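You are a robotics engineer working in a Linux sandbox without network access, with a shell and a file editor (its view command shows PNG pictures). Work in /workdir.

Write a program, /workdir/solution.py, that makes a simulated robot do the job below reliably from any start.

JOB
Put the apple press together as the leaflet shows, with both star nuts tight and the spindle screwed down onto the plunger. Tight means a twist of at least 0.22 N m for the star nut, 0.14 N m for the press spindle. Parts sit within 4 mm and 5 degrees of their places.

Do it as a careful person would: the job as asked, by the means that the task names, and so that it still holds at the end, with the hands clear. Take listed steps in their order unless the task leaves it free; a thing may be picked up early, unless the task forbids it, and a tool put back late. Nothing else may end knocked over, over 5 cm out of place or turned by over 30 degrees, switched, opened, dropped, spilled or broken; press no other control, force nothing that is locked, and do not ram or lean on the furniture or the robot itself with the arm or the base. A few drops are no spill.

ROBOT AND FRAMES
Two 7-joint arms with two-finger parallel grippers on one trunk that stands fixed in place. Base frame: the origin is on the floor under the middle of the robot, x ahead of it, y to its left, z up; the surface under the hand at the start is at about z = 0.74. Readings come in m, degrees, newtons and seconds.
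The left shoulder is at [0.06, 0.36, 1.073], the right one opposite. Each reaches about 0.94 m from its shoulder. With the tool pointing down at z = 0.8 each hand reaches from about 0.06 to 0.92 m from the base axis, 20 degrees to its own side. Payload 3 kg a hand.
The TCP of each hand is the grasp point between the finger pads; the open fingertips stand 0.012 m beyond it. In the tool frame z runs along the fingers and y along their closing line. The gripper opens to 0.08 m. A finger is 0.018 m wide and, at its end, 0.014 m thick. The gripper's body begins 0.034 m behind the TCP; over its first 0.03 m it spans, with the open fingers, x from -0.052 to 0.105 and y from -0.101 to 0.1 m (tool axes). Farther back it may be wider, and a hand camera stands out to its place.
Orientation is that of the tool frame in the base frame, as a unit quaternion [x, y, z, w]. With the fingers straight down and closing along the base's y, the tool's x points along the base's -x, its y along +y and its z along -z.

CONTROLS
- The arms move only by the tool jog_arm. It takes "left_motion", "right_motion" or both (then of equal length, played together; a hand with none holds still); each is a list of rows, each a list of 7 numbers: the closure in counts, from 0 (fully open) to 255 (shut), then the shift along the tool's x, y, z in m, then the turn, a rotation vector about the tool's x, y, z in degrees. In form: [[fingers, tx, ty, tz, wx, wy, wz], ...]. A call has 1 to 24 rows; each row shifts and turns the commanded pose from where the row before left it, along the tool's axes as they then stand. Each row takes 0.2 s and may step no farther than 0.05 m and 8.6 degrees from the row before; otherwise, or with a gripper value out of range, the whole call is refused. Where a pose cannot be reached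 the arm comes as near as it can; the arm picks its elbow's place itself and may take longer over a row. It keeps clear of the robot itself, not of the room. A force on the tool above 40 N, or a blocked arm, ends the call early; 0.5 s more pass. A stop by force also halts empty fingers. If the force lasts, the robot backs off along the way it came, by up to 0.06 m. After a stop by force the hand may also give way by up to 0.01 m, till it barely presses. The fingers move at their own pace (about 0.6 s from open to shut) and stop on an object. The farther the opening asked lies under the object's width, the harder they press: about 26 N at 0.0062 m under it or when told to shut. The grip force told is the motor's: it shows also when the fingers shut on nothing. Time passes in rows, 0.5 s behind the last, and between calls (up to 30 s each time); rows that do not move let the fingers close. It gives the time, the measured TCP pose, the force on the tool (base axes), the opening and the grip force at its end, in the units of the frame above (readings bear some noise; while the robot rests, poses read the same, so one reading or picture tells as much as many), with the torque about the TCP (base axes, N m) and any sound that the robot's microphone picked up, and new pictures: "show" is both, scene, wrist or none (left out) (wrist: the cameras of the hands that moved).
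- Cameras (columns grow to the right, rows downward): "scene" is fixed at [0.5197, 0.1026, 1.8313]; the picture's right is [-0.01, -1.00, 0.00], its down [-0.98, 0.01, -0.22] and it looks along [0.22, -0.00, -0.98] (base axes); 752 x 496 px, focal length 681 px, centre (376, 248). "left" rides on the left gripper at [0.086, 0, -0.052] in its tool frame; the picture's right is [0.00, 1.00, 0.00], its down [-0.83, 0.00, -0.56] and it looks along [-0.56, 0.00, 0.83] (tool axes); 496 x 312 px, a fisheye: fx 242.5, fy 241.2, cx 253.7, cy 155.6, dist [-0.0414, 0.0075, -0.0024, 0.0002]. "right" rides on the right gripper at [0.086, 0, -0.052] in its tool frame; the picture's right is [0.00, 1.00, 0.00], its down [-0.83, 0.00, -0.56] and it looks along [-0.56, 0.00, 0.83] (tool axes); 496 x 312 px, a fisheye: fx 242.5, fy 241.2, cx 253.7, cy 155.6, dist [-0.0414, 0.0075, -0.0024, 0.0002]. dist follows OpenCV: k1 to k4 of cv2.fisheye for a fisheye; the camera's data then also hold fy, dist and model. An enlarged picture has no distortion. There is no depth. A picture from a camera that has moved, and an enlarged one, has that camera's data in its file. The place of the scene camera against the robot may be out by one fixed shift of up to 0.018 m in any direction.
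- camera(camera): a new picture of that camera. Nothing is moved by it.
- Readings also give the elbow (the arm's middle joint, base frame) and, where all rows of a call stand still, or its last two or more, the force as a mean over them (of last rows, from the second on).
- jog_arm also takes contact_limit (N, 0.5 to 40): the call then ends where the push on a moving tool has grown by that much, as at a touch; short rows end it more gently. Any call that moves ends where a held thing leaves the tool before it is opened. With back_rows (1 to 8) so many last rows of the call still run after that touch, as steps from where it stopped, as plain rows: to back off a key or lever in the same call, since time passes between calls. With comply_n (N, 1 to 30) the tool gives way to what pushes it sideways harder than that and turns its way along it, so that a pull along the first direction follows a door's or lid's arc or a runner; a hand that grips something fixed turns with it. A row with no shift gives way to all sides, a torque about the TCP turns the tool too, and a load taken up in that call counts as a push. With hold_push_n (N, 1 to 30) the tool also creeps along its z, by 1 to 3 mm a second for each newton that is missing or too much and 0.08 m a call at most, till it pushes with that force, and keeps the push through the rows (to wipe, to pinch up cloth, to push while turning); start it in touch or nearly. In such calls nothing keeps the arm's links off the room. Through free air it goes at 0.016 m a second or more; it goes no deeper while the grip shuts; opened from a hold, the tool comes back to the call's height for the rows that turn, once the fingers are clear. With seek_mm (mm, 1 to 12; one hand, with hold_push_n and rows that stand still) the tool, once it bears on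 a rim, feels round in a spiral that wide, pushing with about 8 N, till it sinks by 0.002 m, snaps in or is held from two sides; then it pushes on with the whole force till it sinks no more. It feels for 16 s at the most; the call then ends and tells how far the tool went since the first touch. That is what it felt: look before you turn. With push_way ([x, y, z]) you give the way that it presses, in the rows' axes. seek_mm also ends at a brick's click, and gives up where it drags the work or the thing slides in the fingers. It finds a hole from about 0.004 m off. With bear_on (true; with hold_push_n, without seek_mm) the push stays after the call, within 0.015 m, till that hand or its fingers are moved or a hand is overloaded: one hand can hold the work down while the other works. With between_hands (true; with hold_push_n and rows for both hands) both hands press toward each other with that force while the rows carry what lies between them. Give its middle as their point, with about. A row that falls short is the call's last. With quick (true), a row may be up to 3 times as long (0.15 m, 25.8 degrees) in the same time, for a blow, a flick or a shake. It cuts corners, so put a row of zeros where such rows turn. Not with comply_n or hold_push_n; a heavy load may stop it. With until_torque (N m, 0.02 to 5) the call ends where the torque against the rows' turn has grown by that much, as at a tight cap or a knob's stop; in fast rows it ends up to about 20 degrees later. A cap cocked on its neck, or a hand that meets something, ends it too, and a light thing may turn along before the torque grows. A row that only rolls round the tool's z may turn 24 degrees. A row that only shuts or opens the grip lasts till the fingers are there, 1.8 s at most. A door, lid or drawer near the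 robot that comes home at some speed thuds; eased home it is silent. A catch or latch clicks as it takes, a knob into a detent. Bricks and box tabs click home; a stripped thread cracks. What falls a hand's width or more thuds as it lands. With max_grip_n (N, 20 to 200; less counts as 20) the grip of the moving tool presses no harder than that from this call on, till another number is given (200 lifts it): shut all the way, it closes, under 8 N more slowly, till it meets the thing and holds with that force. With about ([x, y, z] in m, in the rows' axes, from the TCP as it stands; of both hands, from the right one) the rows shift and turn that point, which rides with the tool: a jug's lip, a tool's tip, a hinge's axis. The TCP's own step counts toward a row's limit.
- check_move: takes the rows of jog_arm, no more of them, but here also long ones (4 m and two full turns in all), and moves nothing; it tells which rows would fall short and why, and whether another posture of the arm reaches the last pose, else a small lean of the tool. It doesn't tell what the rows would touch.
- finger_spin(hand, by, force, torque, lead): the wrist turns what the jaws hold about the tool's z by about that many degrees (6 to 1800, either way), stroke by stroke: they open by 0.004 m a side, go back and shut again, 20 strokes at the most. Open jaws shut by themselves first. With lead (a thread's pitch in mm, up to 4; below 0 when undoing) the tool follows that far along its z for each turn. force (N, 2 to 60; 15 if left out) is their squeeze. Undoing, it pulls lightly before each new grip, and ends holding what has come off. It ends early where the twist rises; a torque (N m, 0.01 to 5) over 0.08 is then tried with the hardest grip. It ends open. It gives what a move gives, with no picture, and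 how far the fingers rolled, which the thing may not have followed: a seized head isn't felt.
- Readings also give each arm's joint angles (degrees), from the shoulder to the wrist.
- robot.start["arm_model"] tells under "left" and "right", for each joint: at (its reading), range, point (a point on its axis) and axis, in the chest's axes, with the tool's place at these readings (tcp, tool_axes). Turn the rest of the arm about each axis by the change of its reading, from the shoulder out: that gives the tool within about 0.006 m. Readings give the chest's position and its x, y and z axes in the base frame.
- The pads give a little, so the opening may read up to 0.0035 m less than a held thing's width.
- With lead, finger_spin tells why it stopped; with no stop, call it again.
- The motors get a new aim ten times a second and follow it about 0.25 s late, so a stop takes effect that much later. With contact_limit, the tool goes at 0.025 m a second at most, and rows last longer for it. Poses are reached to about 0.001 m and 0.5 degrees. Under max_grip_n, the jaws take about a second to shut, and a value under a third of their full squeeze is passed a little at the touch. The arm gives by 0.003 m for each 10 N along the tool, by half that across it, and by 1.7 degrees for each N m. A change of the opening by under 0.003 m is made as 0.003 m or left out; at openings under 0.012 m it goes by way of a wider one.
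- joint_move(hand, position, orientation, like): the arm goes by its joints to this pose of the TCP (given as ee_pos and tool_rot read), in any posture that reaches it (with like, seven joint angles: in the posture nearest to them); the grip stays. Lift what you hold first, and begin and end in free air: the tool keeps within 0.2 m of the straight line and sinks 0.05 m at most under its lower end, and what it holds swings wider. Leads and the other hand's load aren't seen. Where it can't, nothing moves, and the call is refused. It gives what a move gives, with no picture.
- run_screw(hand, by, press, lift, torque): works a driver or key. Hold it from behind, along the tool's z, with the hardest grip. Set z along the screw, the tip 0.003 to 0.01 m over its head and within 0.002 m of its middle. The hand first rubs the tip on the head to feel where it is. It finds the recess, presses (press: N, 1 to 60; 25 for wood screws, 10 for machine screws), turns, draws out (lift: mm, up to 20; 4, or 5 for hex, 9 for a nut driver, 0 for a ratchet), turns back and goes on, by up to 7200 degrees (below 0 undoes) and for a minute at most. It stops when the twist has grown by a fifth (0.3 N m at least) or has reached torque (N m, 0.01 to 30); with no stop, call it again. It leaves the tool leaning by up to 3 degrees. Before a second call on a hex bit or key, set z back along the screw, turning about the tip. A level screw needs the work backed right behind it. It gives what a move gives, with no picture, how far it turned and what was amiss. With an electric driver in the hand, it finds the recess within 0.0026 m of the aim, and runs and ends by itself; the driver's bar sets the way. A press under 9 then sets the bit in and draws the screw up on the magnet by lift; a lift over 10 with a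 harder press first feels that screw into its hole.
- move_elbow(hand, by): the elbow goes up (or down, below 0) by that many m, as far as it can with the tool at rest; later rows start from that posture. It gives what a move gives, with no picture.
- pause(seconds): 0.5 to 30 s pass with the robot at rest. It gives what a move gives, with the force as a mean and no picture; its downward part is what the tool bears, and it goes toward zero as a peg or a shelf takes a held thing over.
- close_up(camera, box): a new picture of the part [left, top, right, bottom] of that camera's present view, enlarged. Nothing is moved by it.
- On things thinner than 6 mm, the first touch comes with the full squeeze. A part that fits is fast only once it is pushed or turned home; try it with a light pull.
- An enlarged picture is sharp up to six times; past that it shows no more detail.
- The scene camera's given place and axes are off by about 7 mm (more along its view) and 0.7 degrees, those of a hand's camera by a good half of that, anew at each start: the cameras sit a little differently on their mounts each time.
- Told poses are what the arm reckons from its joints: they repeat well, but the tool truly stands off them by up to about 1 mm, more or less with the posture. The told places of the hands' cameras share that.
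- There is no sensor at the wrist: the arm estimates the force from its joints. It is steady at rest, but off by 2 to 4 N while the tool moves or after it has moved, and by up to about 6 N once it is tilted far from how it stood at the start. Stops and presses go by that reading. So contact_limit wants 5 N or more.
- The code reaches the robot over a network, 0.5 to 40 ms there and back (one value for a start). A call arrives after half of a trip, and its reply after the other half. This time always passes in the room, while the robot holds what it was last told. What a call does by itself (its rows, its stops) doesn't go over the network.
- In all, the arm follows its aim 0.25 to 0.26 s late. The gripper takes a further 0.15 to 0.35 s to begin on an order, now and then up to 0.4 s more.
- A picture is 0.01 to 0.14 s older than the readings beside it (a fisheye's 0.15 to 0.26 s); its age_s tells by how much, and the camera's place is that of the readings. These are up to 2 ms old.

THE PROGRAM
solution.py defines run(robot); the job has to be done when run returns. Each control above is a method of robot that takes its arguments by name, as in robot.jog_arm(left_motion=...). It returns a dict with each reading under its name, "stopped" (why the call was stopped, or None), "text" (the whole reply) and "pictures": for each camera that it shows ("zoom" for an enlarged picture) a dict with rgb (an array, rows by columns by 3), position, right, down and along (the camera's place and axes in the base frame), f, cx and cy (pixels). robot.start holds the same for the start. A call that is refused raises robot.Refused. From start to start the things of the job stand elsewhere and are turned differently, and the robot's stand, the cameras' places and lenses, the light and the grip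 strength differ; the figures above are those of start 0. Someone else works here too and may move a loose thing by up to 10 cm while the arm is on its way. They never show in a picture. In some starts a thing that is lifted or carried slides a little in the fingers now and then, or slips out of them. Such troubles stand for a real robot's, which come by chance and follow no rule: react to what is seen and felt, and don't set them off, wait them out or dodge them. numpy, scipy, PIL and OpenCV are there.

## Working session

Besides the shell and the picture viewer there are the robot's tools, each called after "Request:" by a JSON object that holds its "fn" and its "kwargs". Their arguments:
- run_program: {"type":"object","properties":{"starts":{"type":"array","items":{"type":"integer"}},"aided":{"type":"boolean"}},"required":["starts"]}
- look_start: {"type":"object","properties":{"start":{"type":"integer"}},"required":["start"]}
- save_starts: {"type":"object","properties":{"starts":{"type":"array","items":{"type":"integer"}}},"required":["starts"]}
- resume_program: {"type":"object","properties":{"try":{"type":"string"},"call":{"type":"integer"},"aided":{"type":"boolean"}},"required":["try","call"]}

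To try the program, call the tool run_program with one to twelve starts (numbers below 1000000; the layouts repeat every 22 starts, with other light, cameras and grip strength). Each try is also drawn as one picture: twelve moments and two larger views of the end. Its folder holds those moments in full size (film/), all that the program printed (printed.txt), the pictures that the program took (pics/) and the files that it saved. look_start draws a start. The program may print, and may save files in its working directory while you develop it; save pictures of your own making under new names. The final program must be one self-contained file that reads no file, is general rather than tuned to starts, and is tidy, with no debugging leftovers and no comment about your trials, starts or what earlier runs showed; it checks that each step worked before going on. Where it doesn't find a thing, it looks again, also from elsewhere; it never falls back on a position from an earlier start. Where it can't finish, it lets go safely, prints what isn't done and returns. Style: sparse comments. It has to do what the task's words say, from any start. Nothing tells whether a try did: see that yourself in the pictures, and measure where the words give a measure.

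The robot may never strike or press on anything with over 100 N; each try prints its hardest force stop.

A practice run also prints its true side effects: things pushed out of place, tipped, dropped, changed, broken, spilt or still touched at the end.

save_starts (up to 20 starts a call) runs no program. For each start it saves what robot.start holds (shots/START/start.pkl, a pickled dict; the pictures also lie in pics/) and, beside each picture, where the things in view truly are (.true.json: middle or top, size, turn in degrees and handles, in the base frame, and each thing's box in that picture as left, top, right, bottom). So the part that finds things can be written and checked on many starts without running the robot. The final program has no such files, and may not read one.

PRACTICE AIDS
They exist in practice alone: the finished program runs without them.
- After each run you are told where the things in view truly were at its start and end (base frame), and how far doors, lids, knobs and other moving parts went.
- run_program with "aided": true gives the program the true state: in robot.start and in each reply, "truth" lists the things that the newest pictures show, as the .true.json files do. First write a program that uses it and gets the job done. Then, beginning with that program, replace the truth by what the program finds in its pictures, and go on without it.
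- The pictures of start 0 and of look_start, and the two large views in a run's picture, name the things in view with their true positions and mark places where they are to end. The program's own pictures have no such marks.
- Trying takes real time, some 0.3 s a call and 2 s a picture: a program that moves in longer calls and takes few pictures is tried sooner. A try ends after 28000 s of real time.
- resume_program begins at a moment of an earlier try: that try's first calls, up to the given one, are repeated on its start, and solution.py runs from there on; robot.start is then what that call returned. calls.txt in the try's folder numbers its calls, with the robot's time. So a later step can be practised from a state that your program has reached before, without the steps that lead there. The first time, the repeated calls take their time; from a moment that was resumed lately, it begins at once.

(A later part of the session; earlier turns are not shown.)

```bash
cd /workdir && cat src/d_vision.py src/e_arm.py
```

```text
# ---------------------------------------------------------------- vision

class View:
    """An enlarged wrist picture.

    mount corrects that hand's camera (shift and turn, tool axes) and shift the arm's reckoning of its place;
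    views share these arrays where they share the error.
    """

    def __init__(self, picture, tool, width, mount, shift, screens=()):
        self.tool, self.mount, self.shift = tool, mount, shift
        axes = np.array([picture['right'], picture['down'], picture['along']]).T
        self.told = tool.inverse() @ Pose(picture['position'], axes)
        self.fingers = Thing(finger_shape(round(width, 4)), tool)
        self.screens = [self.fingers, Thing(PALM, tool), *screens]
        self.f, self.centre = picture['f'], np.array([picture['cx'], picture['cy']])
        self.rgb = cv2.GaussianBlur(picture['rgb'].astype(np.float32), (0, 0), 1.1)
        self.size = np.array(self.rgb.shape[1::-1])
        own = np.pad(np.zeros(self.size[::-1] - 6, np.uint8), 3, constant_values=1)
        for solid in self.fingers.shape.solids:
            corners = self.project(tool.at(grid(*(solid.bounds + [[-0.0015], [0.0015]]).T)))
            cv2.fillConvexPoly(own, cv2.convexHull(np.int32(corners)), 1)
        self.within = own == 0
        self.gradient = np.gradient(np.sqrt(self.rgb + 10), axis=(1, 0))
        self.grain = np.median(norm(np.hypot(*self.gradient))) + 0.02
        self.maps = {}

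    @property
    def camera(self):
        mounted = Pose(self.told.p + self.mount[:3], turn(self.mount[3:]) @ self.told.R)
        return (self.tool @ mounted).moved(self.shift)

    def project(self, P):
        Q = self.camera.local(P)
        return self.centre + self.f * Q[..., :2] / np.maximum(Q[..., 2:], 1e-3)

    def inside(self, uv):
        return ((uv > 3) & (uv < self.size - 4)).all(-1)

    def pixels(self, P, shifts):
        """Flat pixel numbers of the points under each shift; what is out of the picture falls on its border."""
        camera = self.camera
        x, y, z = (np.float32(s)[:, None] + np.float32(q) for q, s in zip(camera.local(P).T, (shifts @ camera.R).T))
        scale = np.float32(self.f) / np.maximum(z, 1e-3)
        u, v = ((c * scale + np.float32(middle + 0.5)).clip(0, int(size) - 1).astype(np.int32)
                for c, middle, size in zip((x, y), self.centre, self.size))
        return v * np.int32(self.size[0]) + u

    def shows(self, P, things):
        eye = self.camera.p
        shown = self.inside(self.project(P))
        for thing in [*things, *self.screens]:
            if shown.any():
                shown[shown] = ~thing.hides(P[shown], eye)
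        return shown

    def contours(self, thing, others=(), most=1000):
        """The points of a thing's edges that this picture can show, in the thing's frame."""
        E = thing.shape.contours(thing.pose.local(self.camera.p))
        E = E[::len(E) // most + 1]
        return E[self.shows(thing.pose.at(E[:, :3]), [thing, *others])]

    def normals(self, P, tangents):
        uv = self.project(P)
        return uv, unit(self.project(P + 1e-4 * tangents) - uv)[:, ::-1] * [-1, 1]

    def edge(self, gx, gy, nx, ny):
        """The colour step across a normal, in units of the picture's grain; steps aslant count little."""
        across, along = ((gx * nx + gy * ny) ** 2).sum(-1), ((gy * nx - gx * ny) ** 2).sum(-1)
        return np.sqrt(across) * (across / (across + along + 1e-9)) ** 3 / self.grain

    def match(self, P, tangents, reach):
        """For each point: pixels to the likeliest edge, its strength, and pixels per metre of shift."""
        uv, normal = self.normals(P, tangents)
        offsets = np.arange(-reach - 1, reach + 2)
        at = uv[:, None] + offsets[:, None] * normal[:, None]
        beside = [(at + k * normal[:, None, ::-1] * [-1, 1]).astype(np.float32) for k in (-2, 0, 2)]
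        gx, gy = (np.mean([cv2.remap(g, b, None, cv2.INTER_LINEAR) for b in beside], 0) for g in self.gradient)
        step = self.edge(gx, gy, *normal.T[..., None, None])
        before, here, after = step[:, :-2], step[:, 1:-1], step[:, 2:]
        peaks = saturate(here) * ((here >= before) & (here > after))
        best = np.arange(len(P)), (peaks * here ** 0.3 * np.exp(-(offsets[1:-1] / reach) ** 2)).argmax(1)
        fine = (after - before)[best] / np.maximum(2 * (2 * here - before - after)[best], 1e-9)
        gain = np.stack([((self.project(P + 1e-5 * e) - uv) * normal).sum(1) for e in np.eye(3)], 1) / 1e-5
        return offsets[best[1] + 1] + np.clip(fine, -0.5, 0.5), peaks[best], gain

    def edges_near(self, radius):
        """For twelve directions, the strongest edge within radius pixels, less a share of the clutter."""
        if radius not in self.maps:
            disc = cv2.getStructuringElement(cv2.MORPH_ELLIPSE, (2 * radius + 1,) * 2)
            maps = np.array([cv2.dilate(saturate(self.edge(*self.gradient, np.cos(a), np.sin(a))), disc)
                             for a in np.arange(12) * np.pi / 12])
            self.maps[radius] = np.float32((maps - 0.6 * maps.mean(0)) * self.within).ravel()
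        return self.maps[radius]

    def coloured(self, colour):
        if colour not in self.maps:
            r, g, b = np.log(self.rgb + 5).transpose(2, 0, 1)
            self.maps[colour] = (COLOURS[colour](r - g, g - b, np.exp(g - np.median(g))) & self.within).ravel()
        return self.maps[colour]

    def tint(self, shape, pose, shifts=np.zeros((1, 3))):
        """For each shift, the share of the shape's spots that have its colour."""
        at = self.pixels(pose.at(shape.spots), shifts)
        return self.coloured(shape.colour)[at].sum(1) / np.maximum(self.within.ravel()[at].sum(1), len(shape.spots) / 3)


def saturate(step):
    return step ** 2 / (step ** 2 + 6)


def balance(normals):
    """Weights by which the few edges across a long thing count as much as the many along it."""
    spread = normals.T @ normals / len(normals) + 0.05 * np.eye(normals.shape[1])
    weights = (normals @ np.linalg.inv(spread) * normals).sum(1)
    return weights / weights.mean()


def fit(views, thing, slack, marks=(), screens=(), reaches=(8, 5, 3, 2), drift=0.0, mounts=False):
    """Move a thing till its edges lie on those in the views; returns how well they do (0 to 1).

    slack holds the expected errors of its pose (three shifts, three turns). The arms' reckoning may drift
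    against the marks, which are things of known pose. With mounts, the cameras' corrections are found too.
    """
    pose_change = np.zeros(6)
    unknowns = [(pose_change, slack)] + [(v.shift, [drift] * 3) for v in views if drift]
    unknowns += [(v.mount, [0.004] * 3 + [0.007] * 3) for v in views if mounts]
    unknowns = list({id(u[0]): u for u in unknowns}.values())
    starts = dict(zip([id(u[0]) for u in unknowns], np.cumsum([0] + [len(u[0]) for u in unknowns])))
    spread = np.concatenate([u[1] for u in unknowns]) + 1e-9
    seen, quality = {}, 0.0
    for reach in np.repeat(reaches, 2):
        rows, errors, weights, own = [], [], [], []
        for view in views:
            for body in [thing, *marks] + [view.fingers] * (mounts and int(reach) < 7):
                key = view, body, reach > 3
                if key not in seen:
                    seen[key] = view.contours(body, [t for t in (thing, *marks, *screens) if t is not body])
                if not len(seen[key]):
                    continue
                P = body.pose.at(seen[key][:, :3]) + view.shift * (body is view.fingers)
                error, weight, gain = view.match(P, seen[key][:, 3:] @ body.pose.R.T, reach)
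                J = np.zeros((len(P), len(spread)))
                if body is thing:
                    J[:, :6] = np.hstack([gain, np.cross(P - body.pose.p, gain)])
                    own.append(weight * (abs(error) < 1.8) * balance(unit(gain)))
                if drift and body is not view.fingers:
                    J[:, starts[id(view.shift)] + np.arange(3)] = -gain
                if mounts:
                    lever = np.cross(P - view.camera.p, gain)
                    J[:, starts[id(view.mount)] + np.arange(6)] = -np.hstack([gain @ view.tool.R, lever @ view.tool.R])
                rows.append(J * spread)
                errors.append(error)
                weights.append(weight)
        if sum(map(len, own)) < 12:
            return 0.0
        quality = np.concatenate(own).mean()
        J, error, weight = np.vstack(rows), np.concatenate(errors), np.concatenate(weights)
        sofar = np.concatenate([u[0] for u in unknowns]) / spread
        step = np.zeros(len(spread))
        for _ in range(5):
            w = 0.3 * weight / (1 + ((error - J @ step) / (0.6 * reach)) ** 2) ** 2
            step = np.linalg.solve(J.T * w @ J + np.eye(len(step)), J.T @ (w * error) - sofar)
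        step *= spread
        thing.pose = Pose(thing.pose.p + step[:3], turn(step[3:6]) @ thing.pose.R)
        for values, _ in unknowns:
            values += step[starts[id(values)]:][:len(values)]
    return quality


def scan(views, shape, seeds, shifts, tolerance, screens=()):
    """For each seed pose, the shift that suits the views best; as (score, pose), best first."""
    def tints(seed, tried):
        return np.max([v.tint(shape, seed, tried) for v in views], 0) if shape.colour else np.ones(len(tried))

    found = []
    for seed in seeds:
        if len(shifts) > 200 and tints(seed, shifts[::7]).max() < 0.3:
            continue
        tint = tints(seed, shifts)
        kept = shifts[tint > 0.4]
        if not len(kept):
            continue
        middle = kept.mean(0)
        total, count = 0.0, 0
        for view in views:
            E = view.contours(Thing(shape, seed.moved(middle)), screens, 110)
            if len(E) < 12:
                continue
            P = seed.at(E[:, :3])
            normal = view.normals(P + middle, E[:, 3:] @ seed.R.T)[1]
            direction = np.rint(np.arctan2(normal[:, 1], normal[:, 0]) * 12 / np.pi).astype(int) % 12
            radius = tolerance * view.f / norm(P.mean(0) + middle - view.camera.p)
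            maps = view.edges_near(min(RADII, key=lambda r: abs(r - radius)))
            total = total + maps[view.pixels(P, kept) + np.int32(direction * view.within.size)] @ np.float32(balance(normal))
            count += len(E)
        if count:
            score = total / (count + 15) + 0.2 * tint[tint > 0.4]
            found.append((score.max(), seed.moved(kept[score.argmax()])))
    return sorted(found, key=first, reverse=True)


def exposure(views, thing, screens):
    """The largest share of a thing's edges that one of the views can show."""
    return max(len(v.contours(thing, screens)) / len(thing.shape.contours(thing.pose.local(v.camera.p))) for v in views)


def rate(views, thing, slack, screens=(), **options):
    """Fit a thing and tell how sure that is, from its edges, its colour and how much of it shows."""
    for view in views:
        view.shift[:] = 0
    quality = fit(views, thing, slack, screens=screens, **options) * min(1.0, exposure(views, thing, screens) / 0.25)
    if thing.shape.colour:
        quality *= min(1.0, 0.3 + max(v.tint(thing.shape, thing.pose)[0] for v in views))
    return quality


def recognise(views, shape, seeds, shifts, tolerance, slack, screens=(), tries=5):
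    """The best fitting pose around the seeds, as (quality, pose)."""
    rated = [(0.0, None)]
    for _, pose in scan(views, shape, seeds, shifts, tolerance, screens)[:tries]:
        thing = Thing(shape, pose)
        rated.append((rate(views, thing, slack, screens), thing.pose))
    return max(rated, key=first)


# ---------------------------------------------------------------- arms

OPEN, FULL_GRIP = 0.08, 200
FIRM = 0.25  # N m, with a margin over the twist that counts as tight
CAMERA = Pose([0.086, 0, -0.052], np.array([[0, 1, 0], [-0.8274, 0, -0.5615], [-0.5615, 0, 0.8274]]).T)
UPPER_ARM, LOWER_ARM = 0.3266, 0.3928


def facing(point, distance, R):
    """The tool pose whose camera has the point straight ahead."""
    return Pose(point - R @ CAMERA.at([0, 0, distance]), R)


def backed(tool, distance):
    return tool.moved(-distance * tool.axis)


class Arm:
    def __init__(self, robot, side):
        self.robot, self.side = robot, side
        self.sign = 1 if side == 'left' else -1
        self.shoulder = np.add(robot.start['chest position'], robot.start['arm_model'][side]['point'][0])
        self.lens = robot.start['pictures'][side]
        self.read(robot.start)
        self.aim = self.pose
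        self.opening = OPEN
        self.mount = np.zeros(6)
        self.shift = self.other = None
        self.load = self.grasp = self.grip = None

    def read(self, reply):
        def value(name):
            return reply[f'{self.side}_{name}']
        self.pose = Pose(value('ee_pos'), Rotation.from_quat(value('tool_rot')).as_matrix())
        self.width, self.joints = value('width'), value('joint angles')
        self.stopped = reply.get('stopped') or ''

    def wrist(self, tool):
        out = unit((tool.p - 0.207 * tool.axis - self.shoulder) * [1, 1, 0])
        return tool.p - 0.207 * tool.axis - 0.088 * swing(-UP, tool.axis) @ out

    def forearm(self, tool):
        """Its direction from the wrist, with the elbow up."""
        back = self.shoulder - self.wrist(tool)
        reach, back = min(norm(back), UPPER_ARM + LOWER_ARM - 1e-6), unit(back)
        along = (reach ** 2 + LOWER_ARM ** 2 - UPPER_ARM ** 2) / (2 * reach)
        return unit(along * back + np.sqrt(max(LOWER_ARM ** 2 - along ** 2, 0)) * unit(UP - back * back[2]))

    def bend(self, tool):
        """The sixth joint's angle, downward from the forearm's line; it has little range upward."""
        back = self.forearm(tool)
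        return np.degrees(np.arctan2(tool.axis @ unit(back * back[2] - UP), -tool.axis @ back)) - 12

    def spare_reach(self, tool):
        return UPPER_ARM + LOWER_ARM - norm(self.wrist(tool) - self.shoulder)

    def roll(self, tool):
        """The last joint's angle from the middle of its range."""
        level = DOWN @ swing(tool.axis, -UP) @ tool.R
        return wrap(heading(level[:, 0]) + heading(tool.p - self.shoulder) - 45 * self.sign)

    def reaches(self, tool):
        return 0.004 < self.spare_reach(tool) < 0.42 and abs(self.roll(tool)) < 150 and self.bend(tool) > -24

    def strain(self, tool):
        """How awkward a tool pose is for the arm."""
        out = unit((tool.p - self.shoulder) * [1, 1, 0])
        lean = min(tool.axis @ out, 0) ** 2 + np.cross(out, tool.axis)[2] ** 2
        limits = 0.6 * (self.roll(tool) / 150) ** 4 + 0.04 * max(8 - self.bend(tool), 0)
        return 2 * lean + limits + 10 * max(0.03 - self.spare_reach(tool), 0)

    def links(self, tool, width):
        """Fingers, palm, camera bracket, wrist and forearm."""
        hand = [Thing(shape, tool) for shape in (finger_shape(round(width, 3)), PALM, BRACKET, WRIST)]
        return hand + [Thing(FOREARM, Pose(self.wrist(tool), swing(UP, self.forearm(tool))))]

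    def sweep(self, start, corners, goal, about=(0, 0, 0), step=0.04):
        """Poses along which the tool's point about passes the corners; the last joint stays off its stops."""
        points = np.array([start.at(about), *corners, goal.at(about)])
        lengths = norm(np.diff(points, axis=0)) + 1e-6
        turning = lengths * (norm(np.diff(points, axis=0)[:, :2]) > 0.3 * lengths)
        turning = turning / turning.sum() if turning.any() else lengths / lengths.sum()
        leans = [rotvec(swing(-UP, pose.axis)) for pose in (start, goal)]
        rolls = [self.roll(pose) - heading(pose.p - self.shoulder) + 45 * self.sign for pose in (start, goal)]
        if abs(wrap(rolls[1] - rolls[0])) < 20:
            rolls[1] = rolls[0] + wrap(rolls[1] - rolls[0])
        angle = abs(rolls[1] - rolls[0]) + np.degrees(norm(leans[1] - leans[0]))
        poses, done = [], 0.0
        for a, b, length, share in zip(points, points[1:], lengths, turning):
            n = int(np.ceil((length + np.radians(angle * share) * norm(np.array(about))) / step))
            n = max(n, int(np.ceil(angle * share / 8)))
            poses += poses[-1:]
            for t in np.arange(1, n + 1) / n:
                u = done + share * t
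                R = turn(leans[0] + u * (leans[1] - leans[0])) @ DOWN @ rz(rolls[0] + u * (rolls[1] - rolls[0]))
                poses.append(Pose(a + t * (b - a) - R @ about, R))
            done += share
        return poses

    def rows(self, poses):
        counts = int(np.clip(round(255 * (1 - self.opening / OPEN)), 0, 255))
        steps = [a.inverse() @ b for a, b in zip([self.aim] + poses, poses)]
        return {self.side + '_motion': [[counts, *map(float, s.p), *map(float, np.degrees(rotvec(s.R)))] for s in steps]}

    def can_follow(self, *legs):
        stride = sum(map(len, legs)) // (25 - len(legs)) + 1
        rows = self.rows([pose for leg in legs for pose in leg[::-stride][::-1]])
        try:
            return 'fall short' not in self.robot.check_move(**rows)['text']
        except self.robot.Refused:
            return False

    def can_pass(self, *stops):
        return self.can_follow(*(self.sweep(a, [], b) for a, b in zip([self.aim, *stops], stops)))

    def follow(self, poses, **options):
        """Run through the poses; returns whether a touch or a twist ended that early."""
        poses = poses + poses[-1:] * 2
        while poses:
            batch, poses = poses[:24], poses[24:]
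            reply = self.robot.jog_arm(**self.rows(batch), **options)
            self.read(reply)
            start, self.aim, self.shift = self.aim, batch[-1], None
            if self.stopped or 'out of reach' in reply['text']:
                self.aim = self.pose
            self.carry()
            if 'left the tool' in self.stopped:
                self.rest()
                return True
            if self.stopped:
                if 'contact_limit' in options:
                    way = unit(batch[-1].p - start.p)
                    self.aim = Pose(start.p + way * (way @ (self.pose.p - start.p)), start.R)
                return True
            if self.aim is self.pose and (poses or norm(self.pose.p - batch[-1].p) > 0.003):
                raise Trouble(f'the {self.side} arm cannot reach that far')
        return False

    def carry(self):
        if not self.load:
            return
        if self.width < self.grasp.width * 0.4:
            part, self.load = self.load, None
            part.lose(self.pose @ self.grip)
            raise Trouble(f'the {part.name} slipped out of the {self.side} hand')
        self.load.pose = self.pose @ self.grip

    def move(self, goal, step=0.02, **options):
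        return self.follow(self.sweep(self.aim, [], goal, step=step), **options)

    def feel(self, goal, step, limit=6):
        """Move gently; returns whether something is in the way. A single stop may be the force reading's noise."""
        for attempt in range(8):
            before = self.pose.p
            if not self.move(goal, min(step, 0.002) if attempt else step, contact_limit=limit):
                return False
            if norm(self.pose.p - before) < 0.0012:
                break
        return True

    def arrive(self, goal):
        """After a move through free air: take out what the aim is off by."""
        for _ in range(2):
            if norm(self.pose.p - goal.p) < 0.002 and norm(rotvec(self.pose.R.T @ goal.R)) < 0.015:
                return
            self.rest()
            self.aim = self.pose
            if norm(self.pose.p - goal.p) > 0.015:
                break
            self.move(goal)
        if norm(self.pose.p - goal.p) > 0.005:
            raise Trouble(f'the {self.side} hand fell short of its goal')

    def settle(self, goal, point):
        """Bring a point of the tool to within a few tenths of a millimetre of where goal has it."""
        self.move(goal, 0.01)
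        for _ in range(5):
            error = goal.at(point) - self.pose.at(point)
            if norm(error[:2]) < 0.0003 or norm(error) > 0.005:
                break
            self.move(self.aim.moved(error * [0.7, 0.7, 0.3]))
        self.aim = Pose([*goal.p[:2], self.pose.p[2]], self.aim.R)

    @property
    def wound(self):
        return max(abs(self.joints[2]), abs(self.joints[4])) > 25

    def unwind(self):
        """Go back to the plain posture, elbow up, where the hand stands now."""
        like = [-heading(self.aim.p - self.shoulder), 0, 0, 130, 0, 60, 0]
        self.read(self.robot.joint_move(hand=self.side, position=self.aim.p.tolist(), like=[*map(float, like)],
                                        orientation=Rotation.from_matrix(self.aim.R).as_quat().tolist()))
        self.aim, self.shift = self.pose if self.stopped else self.aim, None

    def set_opening(self, opening, **options):
        self.opening = opening
        self.follow([self.aim], **options)

    def spin(self, pitch):
        """Screw a knob two turns on; returns whether it held against a firm twist."""
        self.read(self.robot.finger_spin(hand=self.side, by=720, force=20, torque=FIRM, lead=pitch))
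        self.aim, self.shift, self.opening = self.pose, None, self.width
        return 'torque' in self.stopped or 'too hard' in self.stopped

    def wrench(self, back, angle, squeeze):
        """Roll back about a knob, grip it and turn it clockwise in one go, as far as the fingers hold."""
        opening = self.opening
        self.follow([self.aim @ Pose(R=rz(-a)) for a in span(0, back, 8)])
        self.set_opening(0, max_grip_n=squeeze)
        self.follow([self.aim @ Pose(R=rz(a)) for a in span(0, angle, 4)])
        self.set_opening(opening, max_grip_n=FULL_GRIP)

    def rest(self, seconds=0.6):
        self.read(self.robot.pause(seconds=seconds))
        self.carry()

    def look(self, points, margin=0.03):
        """An enlarged picture around the points."""
        if self.shift is None:
            self.rest()
            self.shift = np.zeros(3)
        Q = (self.pose @ CAMERA).local(np.atleast_2d(points))
        angle = np.arctan2(norm(Q[:, :2]), Q[:, 2])
        uv = unit(Q[:, :2]) * (self.lens['f'] * angle * (1 + self.lens['dist'][0] * angle ** 2))[:, None]
        size = np.array(self.lens['rgb'].shape[1::-1])
        uv = np.clip(uv + [self.lens['cx'], self.lens['cy']], 0, size)
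        half = np.clip(np.ptp(uv, axis=0).max() / 2 + margin * self.lens['f'] / norm(Q).mean(), 30, size.min() / 2 - 1)
        middle = np.clip((uv.min(0) + uv.max(0)) / 2, half, size - half)
        reply = self.robot.close_up(camera=self.side, box=[*map(float, middle - half), *map(float, middle + half)])
        screens = self.other.links(self.other.pose, self.other.width)
        return View(reply['pictures']['zoom'], self.pose, self.width, self.mount, self.shift, screens)

    def look_ahead(self, margin):
        return self.look((self.pose @ CAMERA).at([0, 0, 0.4]), margin)
```

```bash
cd /workdir && cat src/f_kit.py src/g_plan.py
```

```text
# ---------------------------------------------------------------- the kit

class Grasp:
    """The tool's pose in a part's frame, the opening and distance to come from, and the width it then holds."""

    def __init__(self, pose, opening, standoff, width, cost):
        self.pose, self.opening, self.standoff, self.width, self.cost = pose, opening, standoff, width, cost


# How far a threaded part goes down, its pitch in mm, the angle between its lobes,
# how many degrees it is nipped up once it is firm, and the squeeze for that.
Thread = collections.namedtuple('Thread', 'travel pitch sector nip squeeze')


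def stem_grasps(opening, standoff, width, kinds):
    """Across the part's axis; kinds are height, tilt, distance short of the axis and cost."""
    return [Grasp(backed(Pose([0, 0, z], orient(0, tilt, roll)), back), opening, standoff, width, cost)
            for z, tilt, back, cost in kinds for roll in (0, 180)]


def wall_grasps(radius, slope, width, kinds):
    """On the part's rim; kinds are height, lean along the rim and cost."""
    return [Grasp(Pose([-radius, 0, z], orient(0, slope, roll) @ ry(lean)), 0.024 + width, 0.055, width, cost)
            for z, lean, cost in kinds for roll in (90, -90) for lean in {lean, -lean}]


def resting(shape, R):
    """The pose of a shape that lies on the origin in attitude R."""
    return Pose(-(R @ shape.middle) * [1, 1, 0] - UP * (shape.surface @ R[2]).min(), R)


class Part(Thing):
    """A loose thing.

    yaws are the turns under which it looks different, tumbles the leans at which it can lie other than upright,
    entry how far it is lowered into its place, and play how far off it may be on the way in.
    """

    def __init__(self, name, shape, yaws=(0,), tumbles=(), grasps=(), entry=0.0, play=0.0, wobble=0.003, thread=None):
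        super().__init__(shape)
        self.name, self.yaws, self.leans, self.grasps = name, yaws, (0, *tumbles), grasps
        self.entry, self.play, self.wobble, self.thread = entry, play, wobble, thread
        self.spins = [Pose(R=rz(angle)) for angle in range(0, 360, 180 if shape is BEAM else 15)]
        self.ends = [Pose()] + [Pose(2 * shape.middle, rx(180))] * (shape in (TUBE, CAGE))
        self.step = np.clip(np.degrees(0.007 / shape.radius), 8, 18)
        self.last = self.support = self.place = None
        self.seated, self.quality, self.refuted, self.elusive = False, 0.0, [], False

    @property
    def seat(self):
        return self.support and self.support.pose @ Pose(self.place)

    def slack(self, askew=False):
        return [0.004] * 3 + [0.07] * 3 if askew else [0.004, 0.004, 0.0007, self.wobble, self.wobble, 0.1]

    def attitudes(self, leans):
        """Poses on the origin with the part's axis at these leans, in all directions."""
        turns = []
        for lean in leans:
            if self.shape is BEAM and lean > 60:
                turns += [rz(yaw) @ rx(lean) for yaw in range(0, 360, 5)]
            else:
                ways = span(0, 360, self.step / max(np.sin(np.radians(lean)), 0.01))[:-1]
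                turns += [rz(way) @ ry(lean) @ rz(yaw - way) for yaw in self.yaws for way in ways]
        return [resting(self.shape, R) for R in turns]

    def slants(self):
        """The leans at which it may be propped on something."""
        most = 90 if len(self.ends) > 1 else 180
        return [a for a in span(0, most, self.step)[1:-1] if min(abs(a - lean) for lean in self.leans) < 50]

    def lose(self, last=None):
        self.pose, self.last = None, last or self.pose or self.last
        self.seated, self.quality = False, 0.0


def new_dish():
    grasps = wall_grasps(0.0765, 20, 0.004, [(0.023, 0, 0), (0.024, 20, 0.6)])
    return Part('juice dish', DISH, grasps=grasps, entry=0.008, play=0.002)


def new_cage():
    grasps = wall_grasps(0.0505, 0, 0.0095, [(0.062, 0, 0), (0.069, 15, 0.6), (0.077, 30, 1.5), (0.08, 45, 2)])
    return Part('cage', CAGE, tumbles=[90], grasps=grasps, entry=0.005, play=0.002)


def new_plunger():
    kinds = [(0.087, 0, 0, 0), (0.095, 20, 0, 0.4), (0.1, 40, 0, 0.8), (0.095, 65, 0, 1.2), (0.085, 75, 0, 1.4),
             (0.08, 90, 0, 1.5), (0.08, 105, 0, 1.5), (0.092, 120, 0, 1.6), (0.1, 135, 0, 1.8)]
    return Part('plunger', PLUNGER, tumbles=[105], grasps=stem_grasps(0.05, 0.06, 0.0335, kinds), entry=0.08, play=0.002)


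def new_tube():
    kinds = [(0.098, 55, 0, 0), (0.101, 45, 0, 0.1), (0.104, 33, 0, 0.2), (0.106, 10, 0, 0.3), (0.098, 68, 0, 0.3),
             (0.113, 50, 0, 0.7), (0.098, 78, 0.005, 0.8), (0.11, 60, 0.007, 0.9)]
    lying = [(0.118, 60, 0.007, 1.4), (0.115, 78, 0.004, 1.5), (0.09, 90, 0.003, 1.6), (0.12, 90, 0.003, 1.7)]
    grasps = stem_grasps(0.045, 0.05, 0.0205, kinds) + stem_grasps(0.031, 0.04, 0.0205, lying)
    return Part('spacer tube', TUBE, tumbles=[90], grasps=grasps, entry=0.167, play=0.0012, wobble=0.015)


def new_beam():
    kinds = [(0.0145, 0, 0, 0), (0.016, 12, 0, 0.3), (0.017, 22, 0, 0.6)]
    return Part('cross beam', BEAM, range(0, 180, 5), [90], stem_grasps(0.06, 0.05, 0.036, kinds), entry=0.034, play=0.0008)


def new_nut():
    kinds = [(0.0145, 0, 0, 0), (0.016, 15, 0, 0.2), (0.0165, 28, 0, 0.4), (0.017, 40, 0, 0.7)]
    kinds += [(0.014, tilt, 0.002, 1) for tilt in (48, 60, 75, 90, 105, 120)]
    kinds += [(0.007, tilt, 0.003, 1) for tilt in (137, 152, 180)]
    return Part('star nut', NUT, (0, 20, 40), [90, 180], stem_grasps(0.056, 0.035, 0.0355, kinds),
                entry=0.0032, play=0.0007, thread=Thread(0.009, 1.5, 60, 14, FULL_GRIP))


def new_spindle():
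    kinds = [(0.087, 0, 0, 0), (0.088, 15, 0, 0.1), (0.09, 28, 0, 0.3), (0.091, 42, 0, 0.7), (0.087, 58, 0, 1),
             (0.087, 74, 0, 1.2), (0.087, 100, 0, 1.4)]
    grasps = stem_grasps(OPEN, 0.045, 0.052, kinds) + stem_grasps(0.04, 0.04, 0.012, [(0.018, 145, 0, 1.6)])
    return Part('spindle', SPINDLE, (0, 18, 36, 54), [75, 180], grasps,
                entry=0.026, play=0.0015, wobble=0.04, thread=Thread(0.012, 2, 72, 0, 20))


# ---------------------------------------------------------------- planning

HOVER = 0.028
Plan = collections.namedtuple('Plan', 'cost arm grasp source target pick place')


def cheapest(options):
    return sorted(options, key=first)


def spare(body, things):
    return min([body.gap(thing) for thing in things], default=0.04)


def height(body):
    return body.surface[:, 2].min() - TABLE


def room(arm, tool, width, things, table=True):
    """How much the hand and arm have to spare at a tool pose."""
    least = np.inf
    for link, margin in zip(arm.links(tool, width), (0.001, 0.005, 0.005, 0.008, 0.012)):
        least = min(least, spare(link, things) - margin, height(link) - margin if table else np.inf)
        if least < -0.01:
            break
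    return least


def access(arm, grasp, tools, rise, things):
    """Of the tools, the best one that the open hand can back out of and the shut one rise from; as (cost, tool)."""
    best = np.inf, None
    for strain, tool in cheapest((arm.strain(t), t) for t in tools if arm.reaches(t)):
        if strain + 0.02 >= best[0]:
            break
        stops = [(backed(tool, d), grasp.opening) for d in span(0, grasp.standoff, 0.02)]
        stops += [(tool.raised(h), grasp.width) for h in span(0, rise, 0.025)[1:]]
        cost = strain if room(arm, tool, grasp.opening, []) > 0 else np.inf
        for pose, width in stops:
            if cost >= best[0]:
                break
            least = room(arm, pose, width, things, table=False) if arm.reaches(pose) else -1
            cost = max(cost, strain + 40 * max(0.012 - least, 0)) if least > 0 else np.inf
        if cost < best[0] and any(room(arm, tool.raised(h), grasp.opening, things, False) < 0 for h in (0.08, 0.12, 0.16)):
            cost += 0.6
        best = min(best, (cost, tool), key=first)
    return best


def lift(part, pose, things):
    """How far a part has to rise to be free."""
    return next((h for h in span(0.03, 0.24, 0.01) if spare(Thing(part.shape, pose.raised(h)), things) > 0.006), 0.24)


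class Site:
    """A part at a pose among other things, and the best access to it there for each arm and grasp."""

    def __init__(self, part, pose, things, rise=None, cost=0.0):
        if part.shape is not BEAM and 5 < pose.lean < 175:
            pose = Pose(pose.p, rz(heading(pose.axis)) @ ry(pose.lean))
        self.part, self.pose, self.things, self.cost = part, pose, things, cost
        self.rise = lift(part, pose, things) if rise is None else rise
        self.known, self.barred = {}, []

    def access(self, arm, grasp):
        if (arm, grasp) not in self.known:
            tools = (self.pose @ spin @ grasp.pose for spin in self.part.spins)
            tools = [t for t in tools if all(a is not arm or norm(rotvec(t.R.T @ R)) > 0.2 for a, R in self.barred)]
            self.known[arm, grasp] = access(arm, grasp, tools, self.rise, self.things)
        return self.known[arm, grasp]

    def bar(self, arm, tool):
        """Rule out attitudes like that of a tool pose which the arm's joints do not allow."""
        self.barred.append((arm, tool.R))
        self.known = {key: found for key, found in self.known.items() if key[0] is not arm}


def itinerary(plan):
    pick, place, standoff = plan.pick, plan.place, plan.grasp.standoff
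    return [backed(pick, standoff), pick, pick.raised(plan.source.rise),
            place.raised(plan.target.rise), place, backed(place, standoff)]


def transfers(arms, source, target):
    """The plans by which one hand takes a part from one site to another."""
    plans = []
    for grasp, arm in itertools.product(sorted(source.part.grasps, key=lambda g: g.cost), arms):
        bound = min([plan.cost for plan in plans], default=np.inf) + 0.2 - target.cost
        if grasp.cost < bound and grasp.cost + source.access(arm, grasp)[0] < bound and target.access(arm, grasp)[1]:
            (taking, pick), (giving, place) = source.access(arm, grasp), target.access(arm, grasp)
            plans.append(Plan(grasp.cost + taking + giving + target.cost, arm, grasp, source, target, pick, place))
    return cheapest(plans)


def ways(a, b, lanes, loaded):
    """Corners between two points; a load is rather carried low, an empty hand above all that is loose."""
    apart = norm((a - b)[:2])
    found = [[]] if apart < 0.05 else []
    for z in span(min(a[2], b[2]) if loaded else TABLE + 0.24, TABLE + 0.42, 0.03):
        up, over = (np.array([x, y, max(z, least + 0.014 * loaded)]) for x, y, least in (a, b))
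        found.append([up, over])
        for d in grid((-0.06, 0, 0.06), (-0.06, 0, 0.06), [0])[[1, 3, 5, 7]]:
            found += [[up, over + d], [up, over + d, b + d], [up + d, over], [a + d, up + d, over]]
        for x in lanes:
            near, far = [x, a[1], up[2]], [x, b[1], z]
            found += [[up, far, [x, b[1], over[2]], over], [up, near, far, [x, b[1], over[2]], over]]
        if loaded:
            found.append([[a[0], a[1], max(up[2], over[2])], over])
            for x, y, _ in (b + (a - b) * short / apart for short in (0.08, 0.13, 0.18) if short < apart):
                found.append([up, [x, y, up[2]], [x, y, over[2]], over])

    def cost(corners):
        P = np.array([a, *corners, b])
        legs = np.diff(P, axis=0)
        return norm(legs) @ (1 + 10 * loaded * ((P[1:, 2] + P[:-1, 2]) / 2 - TABLE))
    distinct = {np.round(corners, 3).tobytes(): corners for corners in found}.values()
    return sorted(distinct, key=cost)


def route(arm, goal, things, lanes):
    """Tool poses that lead clear of everything to the goal, or None."""
    part = arm.load
    about = arm.grip.at(part.shape.middle) if part else np.zeros(3)
    width = max(arm.width, arm.opening)
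    other = arm.other.links(arm.other.pose, arm.other.width)

    def free(tool):
        least = min(room(arm, tool, width, things), room(arm, tool, width, other, table=False) - 0.012)
        if part:
            for sag, margin in ((0, 0.005), (0.018 if part.shape.bounds[1, 2] < 0.08 else 0.028, 0)):
                body = Thing(part.shape, (tool @ arm.grip).raised(-sag))
                least = min(least, spare(body, things + other) - margin, height(body) - margin)
        return least

    ends = [(tool.p, free(tool) - 0.001) for tool in (arm.aim, goal)]
    for wanted, growth in ((0.011, 0.15), (0.002, 0.03)):
        for corners in ways(arm.aim.at(about), goal.at(about), lanes, bool(part)):
            poses = arm.sweep(arm.aim, corners, goal, about, 0.025)
            if (all(arm.spare_reach(tool) > 0.002 for tool in poses)
                    and all(free(tool) >= min(wanted, *(least + growth * norm(tool.p - p) for p, least in ends))
                            for tool in poses[len(poses) // 2::5] + poses)):
                poses = arm.sweep(arm.aim, corners, goal, about, 0.025 if part else 0.04)
                if arm.can_follow(poses):
                    return poses
    return None


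def vantages(arm, subject, things, keep_clear, rival, floor):
    """Rated tool poses from which the free hand's camera sees a thing, and from another side than a rival eye."""
    toward = heading(subject.middle - arm.shoulder)
    for yaw, tilt, distance in grid(span(-60, 60, 20), (12, 28, 42), (0.2, 0.26, 0.33)):
        tool = facing(subject.middle, distance, orient(toward + yaw, tilt))
        if not arm.reaches(tool) or min(map(height, arm.links(tool, OPEN))) < floor:
            continue
        if room(arm, tool, OPEN, things) < 0.018 or room(arm, tool, OPEN, keep_clear) < 0.02:
            continue
        eye = (tool @ CAMERA).p
        P = subject.pose.at(subject.shape.contours(subject.pose.local(eye))[::3, :3])
        hidden = np.any([thing.hides(P, eye) for thing in [subject, *things, *keep_clear[:5]]], 0).mean()
        alike = (unit(subject.middle - rival) @ unit(subject.middle - eye)) ** 2
        yield 0.5 * arm.strain(tool) + 3 * hidden + alike + 3 * distance, arm, tool
```

```bash
cd /workdir && cat src/h_bench.py
```

```text
# ---------------------------------------------------------------- the bench: what is where, and getting about

FAINT, LIKELY, GOOD, SURE = 0.3, 0.36, 0.48, 0.55
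CLOSE_REACHES, DRIFT = (14, 9, 5, 3, 2), 0.0008
TILES = grid(span(0.55, 1.05, 0.1), span(-0.5, 0.8, 0.1), [TABLE])
# Where the two hands stand to see the whole table: first from the front, then from other sides.
STATIONS = [
    (Pose([0.58, 0.36, 1.14], orient()), Pose([0.58, -0.17, 1.14], orient())),
    (Pose([0.7, 0.5, 1.1], orient(-75)), Pose([0.7, -0.32, 1.1], orient(75))),
    (Pose([0.56, 0.55, 1.12], orient(20)), Pose([0.56, 0.03, 1.12], orient())),
    (Pose([0.6, 0.15, 1.12], orient()), Pose([0.58, -0.42, 1.12], orient(-10)))]
# Distance and tool attitude of the views of the base from which each camera's mounting is found.
CALIBRATION = {
    'left': [(0.34, 0, 0, 0), (0.34, -90, 0, 0), (0.3, 0, 34, 180), (0.34, 45, 5, 0), (0.36, -25, 20, 0)],
    'right': [(0.34, 30, 0, 0), (0.35, 85, 10, 0), (0.3, 35, 34, 180), (0.34, -15, 10, 0), (0.38, 40, 22, 0)]}


def refuted(part, pose):
    return any(norm(pose.at(part.shape.middle) - place) < 0.012 for place in part.refuted)


def plausible(part, body, things, give):
    """Whether a part can be there: borne by something, inside nothing, and not where it was sought in vain."""
    if refuted(part, body.pose):
        return False
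    if part.seat and norm(body.pose.p - part.seat.p) < 0.015 and body.pose.lean < 10:
        return True
    gaps = [body.gap(t) for t in things]
    inside = [gap < -give and not (t.shape is BLOCK and body.shape in (TUBE, SPINDLE) and body.pose.lean < 10)
              or t.shape is body.shape and norm(body.middle - t.middle) < 0.012 for gap, t in zip(gaps, things)]
    return not any(inside) and height(body) > -give and min(height(body), *gaps) < 2 * give


class Bench:
    def __init__(self, robot):
        self.robot = robot
        self.arms = left, right = Arm(robot, 'left'), Arm(robot, 'right')
        left.other, right.other = right, left
        self.base = Part('base', BASE, range(0, 180, 6))
        self.block = Part('peg block', BLOCK, range(0, 180, 6))
        self.leaflet = Thing(LEAFLET)
        self.dish, self.cage, self.plunger = new_dish(), new_cage(), new_plunger()
        self.beam, self.spindle = new_beam(), new_spindle()
        self.tubes, self.nuts = [new_tube(), new_tube()], [new_nut(), new_nut()]
        self.parts = [self.beam, self.dish, self.cage, self.spindle, self.plunger, *self.tubes, *self.nuts]
        self.area = None

    def things(self, *but):
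        return [t for t in (self.base, self.block, self.leaflet, *self.parts) if t.pose and t not in but]

    # Getting about.

    def way_to(self, arm, goal):
        lanes = [self.base.pose.p[0] - d for d in (0.125, 0.175)] if self.base.pose else []
        return route(arm, goal, self.things(arm.load), lanes)

    def travel(self, arm, goal, opening=None, poses=None):
        arm.opening = arm.opening if opening is None else opening
        if norm(arm.aim.p - goal.p) < 0.001 and norm(rotvec(arm.aim.R.T @ goal.R)) < 0.01:
            return
        poses = poses or self.way_to(arm, goal)
        if not poses and not arm.other.load and norm(arm.other.aim.p - self.parking(arm.other).p) > 0.01:
            self.park(arm.other)
            poses = self.way_to(arm, goal)
        if not poses:
            raise Trouble(f'no free way for the {arm.side} hand')
        if arm.follow(poses):
            arm.other.rest()
            raise Trouble(f'the {arm.side} hand was stopped on its way')
        arm.arrive(goal)

    def parking(self, arm):
        return Pose([0.5, 0.46 * arm.sign, 1.1], orient())

    def park(self, arm):
        self.travel(arm, self.parking(arm), OPEN)
        if arm.wound:
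            arm.unwind()

    def take_stations(self, station):
        for arm in self.arms:
            if arm.wound:
                self.park(arm)
        for arm, goal in sorted(zip(self.arms, station), key=lambda pair: pair[0].sign * (pair[0].aim.p - pair[1].p)[1]):
            self.travel(arm, goal, OPEN)
        return [arm.look_ahead(1) for arm in self.arms]

    def watch(self, arms, subject, rival, stops=(), floor=0.0):
        """Bring one of the free hands' cameras to bear on a thing, clear of the other hand at its coming stops."""
        options = []
        for arm in arms:
            busy = [link for tool in [arm.other.pose, *stops] for link in arm.other.links(tool, OPEN)]
            options += vantages(arm, subject, self.things(subject), busy, rival, floor)
        for _, arm, tool in cheapest(options)[:12]:
            arm.opening = OPEN
            poses = arm.can_pass(tool) and self.way_to(arm, tool)
            if poses:
                self.travel(arm, tool, poses=poses)
                return arm
        raise Trouble(f'no place to see the {subject.name} from')

    # Seeing.

    def calibrate(self):
        """Find the base, and from several views of it how each camera sits on its hand."""
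        slack = [0.01, 0.01, 0.001, 0.002, 0.002, 0.05]
        seeds = [Pose(tile, rz(yaw)) for tile in TILES for yaw in self.base.yaws]
        for station in STATIONS:
            wide = self.take_stations(station)
            found = [Thing(BASE, pose) for view in wide for _, pose in scan([view], BASE, seeds, square(0.05, 0.005), 0.005)[:3]]
            rated = [(rate(wide, base, slack, drift=0.006, reaches=(10, 6, 3, 2)), base.pose) for base in found]
            quality, pose = max(rated, key=first, default=(0, None))
            if quality < LIKELY:
                continue
            views = []
            for arm in self.arms:
                self.park(arm.other)
                for distance, *attitude in CALIBRATION[arm.side]:
                    self.travel(arm, facing(pose.at([0, 0, 0.05]), distance, orient(*attitude)))
                    views.append(arm.look_ahead(0.22))
            base = Thing(BASE, pose)
            if fit(views, base, slack, drift=0.006, reaches=(20, 14, 10, 6, 3)) > 0.45:
                fit(views, base, slack, drift=0.0004, reaches=(8, 7, 6, 4, 3, 2), mounts=True)
                self.base.pose = base.pose
                return
        raise GiveUp('the base was not found')

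    def follow_base(self, views):
        """The base stands loose; where it has been pushed, all that sits on it has gone along."""
        trial = Thing(BASE, self.base.pose)
        quality = rate(views, trial, [0.005, 0.005, 0.0003, 0.001, 0.001, 0.03], self.things(self.base), reaches=(10, 6, 3, 2))
        if quality > LIKELY and norm(trial.surface - self.base.surface).max() > 0.0028:
            change = trial.pose @ self.base.pose.inverse()
            for part in [self.base] + [part for part in self.parts if part.seated]:
                part.pose = change @ part.pose

    def find_leaflet(self, views):
        seeds = [Pose(tile + UP * 0.133, rz(yaw - 90) @ rx(60)) for tile in TILES + [0.1, 0, 0] for yaw in span(-40, 40, 5)]
        quality, pose = recognise(views, LEAFLET, seeds, square(0.05, 0.008), 0.01, [0.01, 0.01, 0.003, 0.02, 0.02, 0.05])
        self.leaflet.pose = pose if quality > SURE else None

    def levels(self, place, part):
        """The heights above the table on which a thing may have come to lie near a place."""
        tops = [TABLE] + [thing.pose.at(solid.bounds[1])[2] for thing in self.things(part, self.leaflet)
                          for solid in thing.shape.solids
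                          if norm((thing.middle - place)[:2]) < thing.shape.radius + 0.04 and np.ptp(solid.bounds[:, 1]) > 0.03]
        return [low for low in tops[1:] if not any(0 < low - top < 0.006 for top in tops)]

    def searches(self, part):
        """Seed poses and shifts about them for a part whose place is not known; the likelier ones first."""
        def on(places, leans):
            return [pose.moved(place) for pose in part.attitudes(leans) for place in places], square(0.05, 0.004)

        holes = {TUBE: (PEGS, BLOCK_TOP), SPINDLE: (SOCKETS, 0.004)}.get(part.shape)
        if holes and self.block.pose:
            yield [self.block.pose @ Pose([x, 0, holes[1]], rz(yaw)) for x in holes[0] for yaw in part.yaws], square(0.008, 0.002)
        if part.last:
            near = square(0.1, 0.1) + [*part.last.at(part.shape.middle)[:2], TABLE]
            yield [part.last, part.seat or part.last], grid(*[span(-0.012, 0.012, 0.004)] * 3)
            yield on(near, part.leans)
            yield on([[*place[:2], z] for place in near for z in self.levels(place, part)], part.leans)
        yield on(TILES, [0])
        if part.last:
            yield on(TILES, part.leans[1:])

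    def best_fit(self, part, seeds, shifts, scanned, views, **options):
        """The pose about the seeds that the views bear out best, as (quality, pose)."""
        others, askew = self.things(part), bool(part.last)
        trials = (Thing(part.shape, pose) for _, pose in scan(scanned, part.shape, seeds, shifts, 0.003, others))
        rated = [(0.0, None)]
        for trial in itertools.islice((t for t in trials if plausible(part, t, others, 0.008)), 12 if askew else 6):
            quality = rate(views, trial, part.slack(askew), others, **options)
            if plausible(part, trial, others, 0.004):
                rated.append((quality, trial.pose))
        return max(rated, key=first)

    def hints(self, part, wide, views):
        """Where the views from afar suggest a part, as (quality, pose); the weak hints come last."""
        weak = []
        for seeds, shifts in self.searches(part):
            hint = self.best_fit(part, seeds, shifts, wide, views)
            if hint[0] > GOOD:
                yield hint
            elif hint[0] > LIKELY:
                weak.append(hint)
        for quality, pose in cheapest(weak)[::-1]:
            if not refuted(part, pose):
                yield quality, pose

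    def find(self, part, wide, views):
        for quality, part.pose in self.hints(part, wide, views):
            plain = quality > GOOD and not part.last and part.shape is not NUT
            if plain or self.examine(part):
                return

    def examine(self, part):
        """Look closely from two sides at a doubtful find; returns whether it is there, whichever way up."""
        views, eye = [], part.middle
        floor = max([BLOCK_TOP + p.shape.bounds[1, 2] + 0.01 for p in self.parts if p is part or not p.pose])
        try:
            for _ in range(2):
                arm = self.watch(self.arms, part, eye, floor=floor)
                views.append(arm.look(part.surface, 0.04))
                eye = views[-1].camera.p
        except Trouble as trouble:
            print('trouble:', trouble)

        def best(leans):
            seeds = [pose.moved(part.middle - pose.at(part.shape.middle)) for pose in part.attitudes(leans)]
            reach = np.clip(0.4 * part.shape.radius, 0.012, 0.024)
            shifts = grid(*[span(-reach, reach, 0.004)] * 3)
            return self.best_fit(part, seeds, shifts, views, views, reaches=CLOSE_REACHES, drift=DRIFT)

        quality, pose = max((best([lean]) for lean in part.leans), key=first) if views else (0.0, None)
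        if views and (quality < SURE or height(Thing(part.shape, pose)) > 0.002):
            propped = best(part.slants())
            quality, pose = propped if propped[0] > quality + 0.02 else (quality, pose)
        if quality < (LIKELY if part.elusive else GOOD):
            part.refuted.append(part.middle)
            part.pose = None
            return False
        part.pose, part.elusive = pose, False
        if height(part) < 0.0025:
            part.pose = pose.raised(-height(part))
        return True

    def refresh(self, views, part):
        """A part that the views should show, but do not show in its place, is lost."""
        others = self.things(part)
        if exposure(views, part, others) > 0.25:
            trial = Thing(part.shape, part.pose)
            quality = rate(views, trial, part.slack(), others)
            part.quality = part.quality or quality
            if quality < max(0.72 * part.quality, FAINT) or norm(trial.middle - part.middle) > 0.006:
                part.lose()

    def survey(self, needed):
        """Look the table over and find what has moved; from other places too, while a part is missing."""
        loose = [self.block] + [part for part in self.parts if not part.seated]
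        sought = [part for part in loose if part.pose or not part.last or part in needed]
        wide, views = [], []
        for part in loose:
            part.refuted = []
        for station in STATIONS:
            wide += self.take_stations(station)
            views += wide[-2:] + [arm.look_ahead(0.18) for arm in self.arms]
            if not self.leaflet.pose:
                self.find_leaflet(wide)
            if station is STATIONS[0]:
                self.follow_base(wide)
                for part in filter(lambda part: part.pose, loose):
                    self.refresh(views, part)
            for part in loose:
                if not part.pose:
                    self.find(part, wide, views)
            if all(part.pose for part in sought):
                break
        for part in sought:
            part.elusive = not part.pose
        if not any(part.pose for part in needed):
            raise Trouble(f'the {needed[0].name} was not found')
        corners = np.vstack([t.surface[:, :2] for t in self.things(self.leaflet)])
        self.area = self.area or (corners.min(0), corners.max(0))

    def measure(self, arm, views, marks=()):
        """Find how the part sits in the hand; returns how far it has slid since it was last seen."""
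        part = arm.load
        before = arm.pose @ arm.grip
        held = before.local(arm.pose.p)
        others = self.things(part)
        options = dict(marks=marks, screens=[t for t in others if t not in marks], drift=DRIFT * bool(marks))

        def rated(pose):
            trial = Thing(part.shape, pose)
            quality = fit(views, trial, [0.002] * 3 + [0.03] * 3, reaches=CLOSE_REACHES, **options)
            slide = trial.pose.at(held) - arm.pose.p
            return quality - 6 * norm(np.r_[slide[:2], max(slide[2], 0)]), trial.pose

        quality, pose = rated(before)
        if quality < SURE:
            seeds = [before.turned(turn(np.radians(a) * arm.pose.R[:, 1]), arm.pose.p) for a in span(-60, 60, 6)]
            shifts = grid(span(-0.036, 0.036, 0.003), [0], span(-0.036, 0.036, 0.003)) @ arm.pose.R.T
            shifts = shifts[(shifts[:, 2] < 0.005) & (norm(shifts[:, :2]) < 0.012)]
            slid = max((rated(p) for _, p in scan(views, part.shape, seeds, shifts, 0.002, others)[:6]), key=first, default=(0,))
            quality, pose = slid if slid[0] > quality + 0.04 else (quality, pose)
        if quality < 0.22:
            raise Trouble(f'the {part.name} cannot be made out in the hand')
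        part.pose, arm.grip = pose, arm.pose.inverse() @ pose
        return norm(pose.at(held) - arm.pose.p)
```

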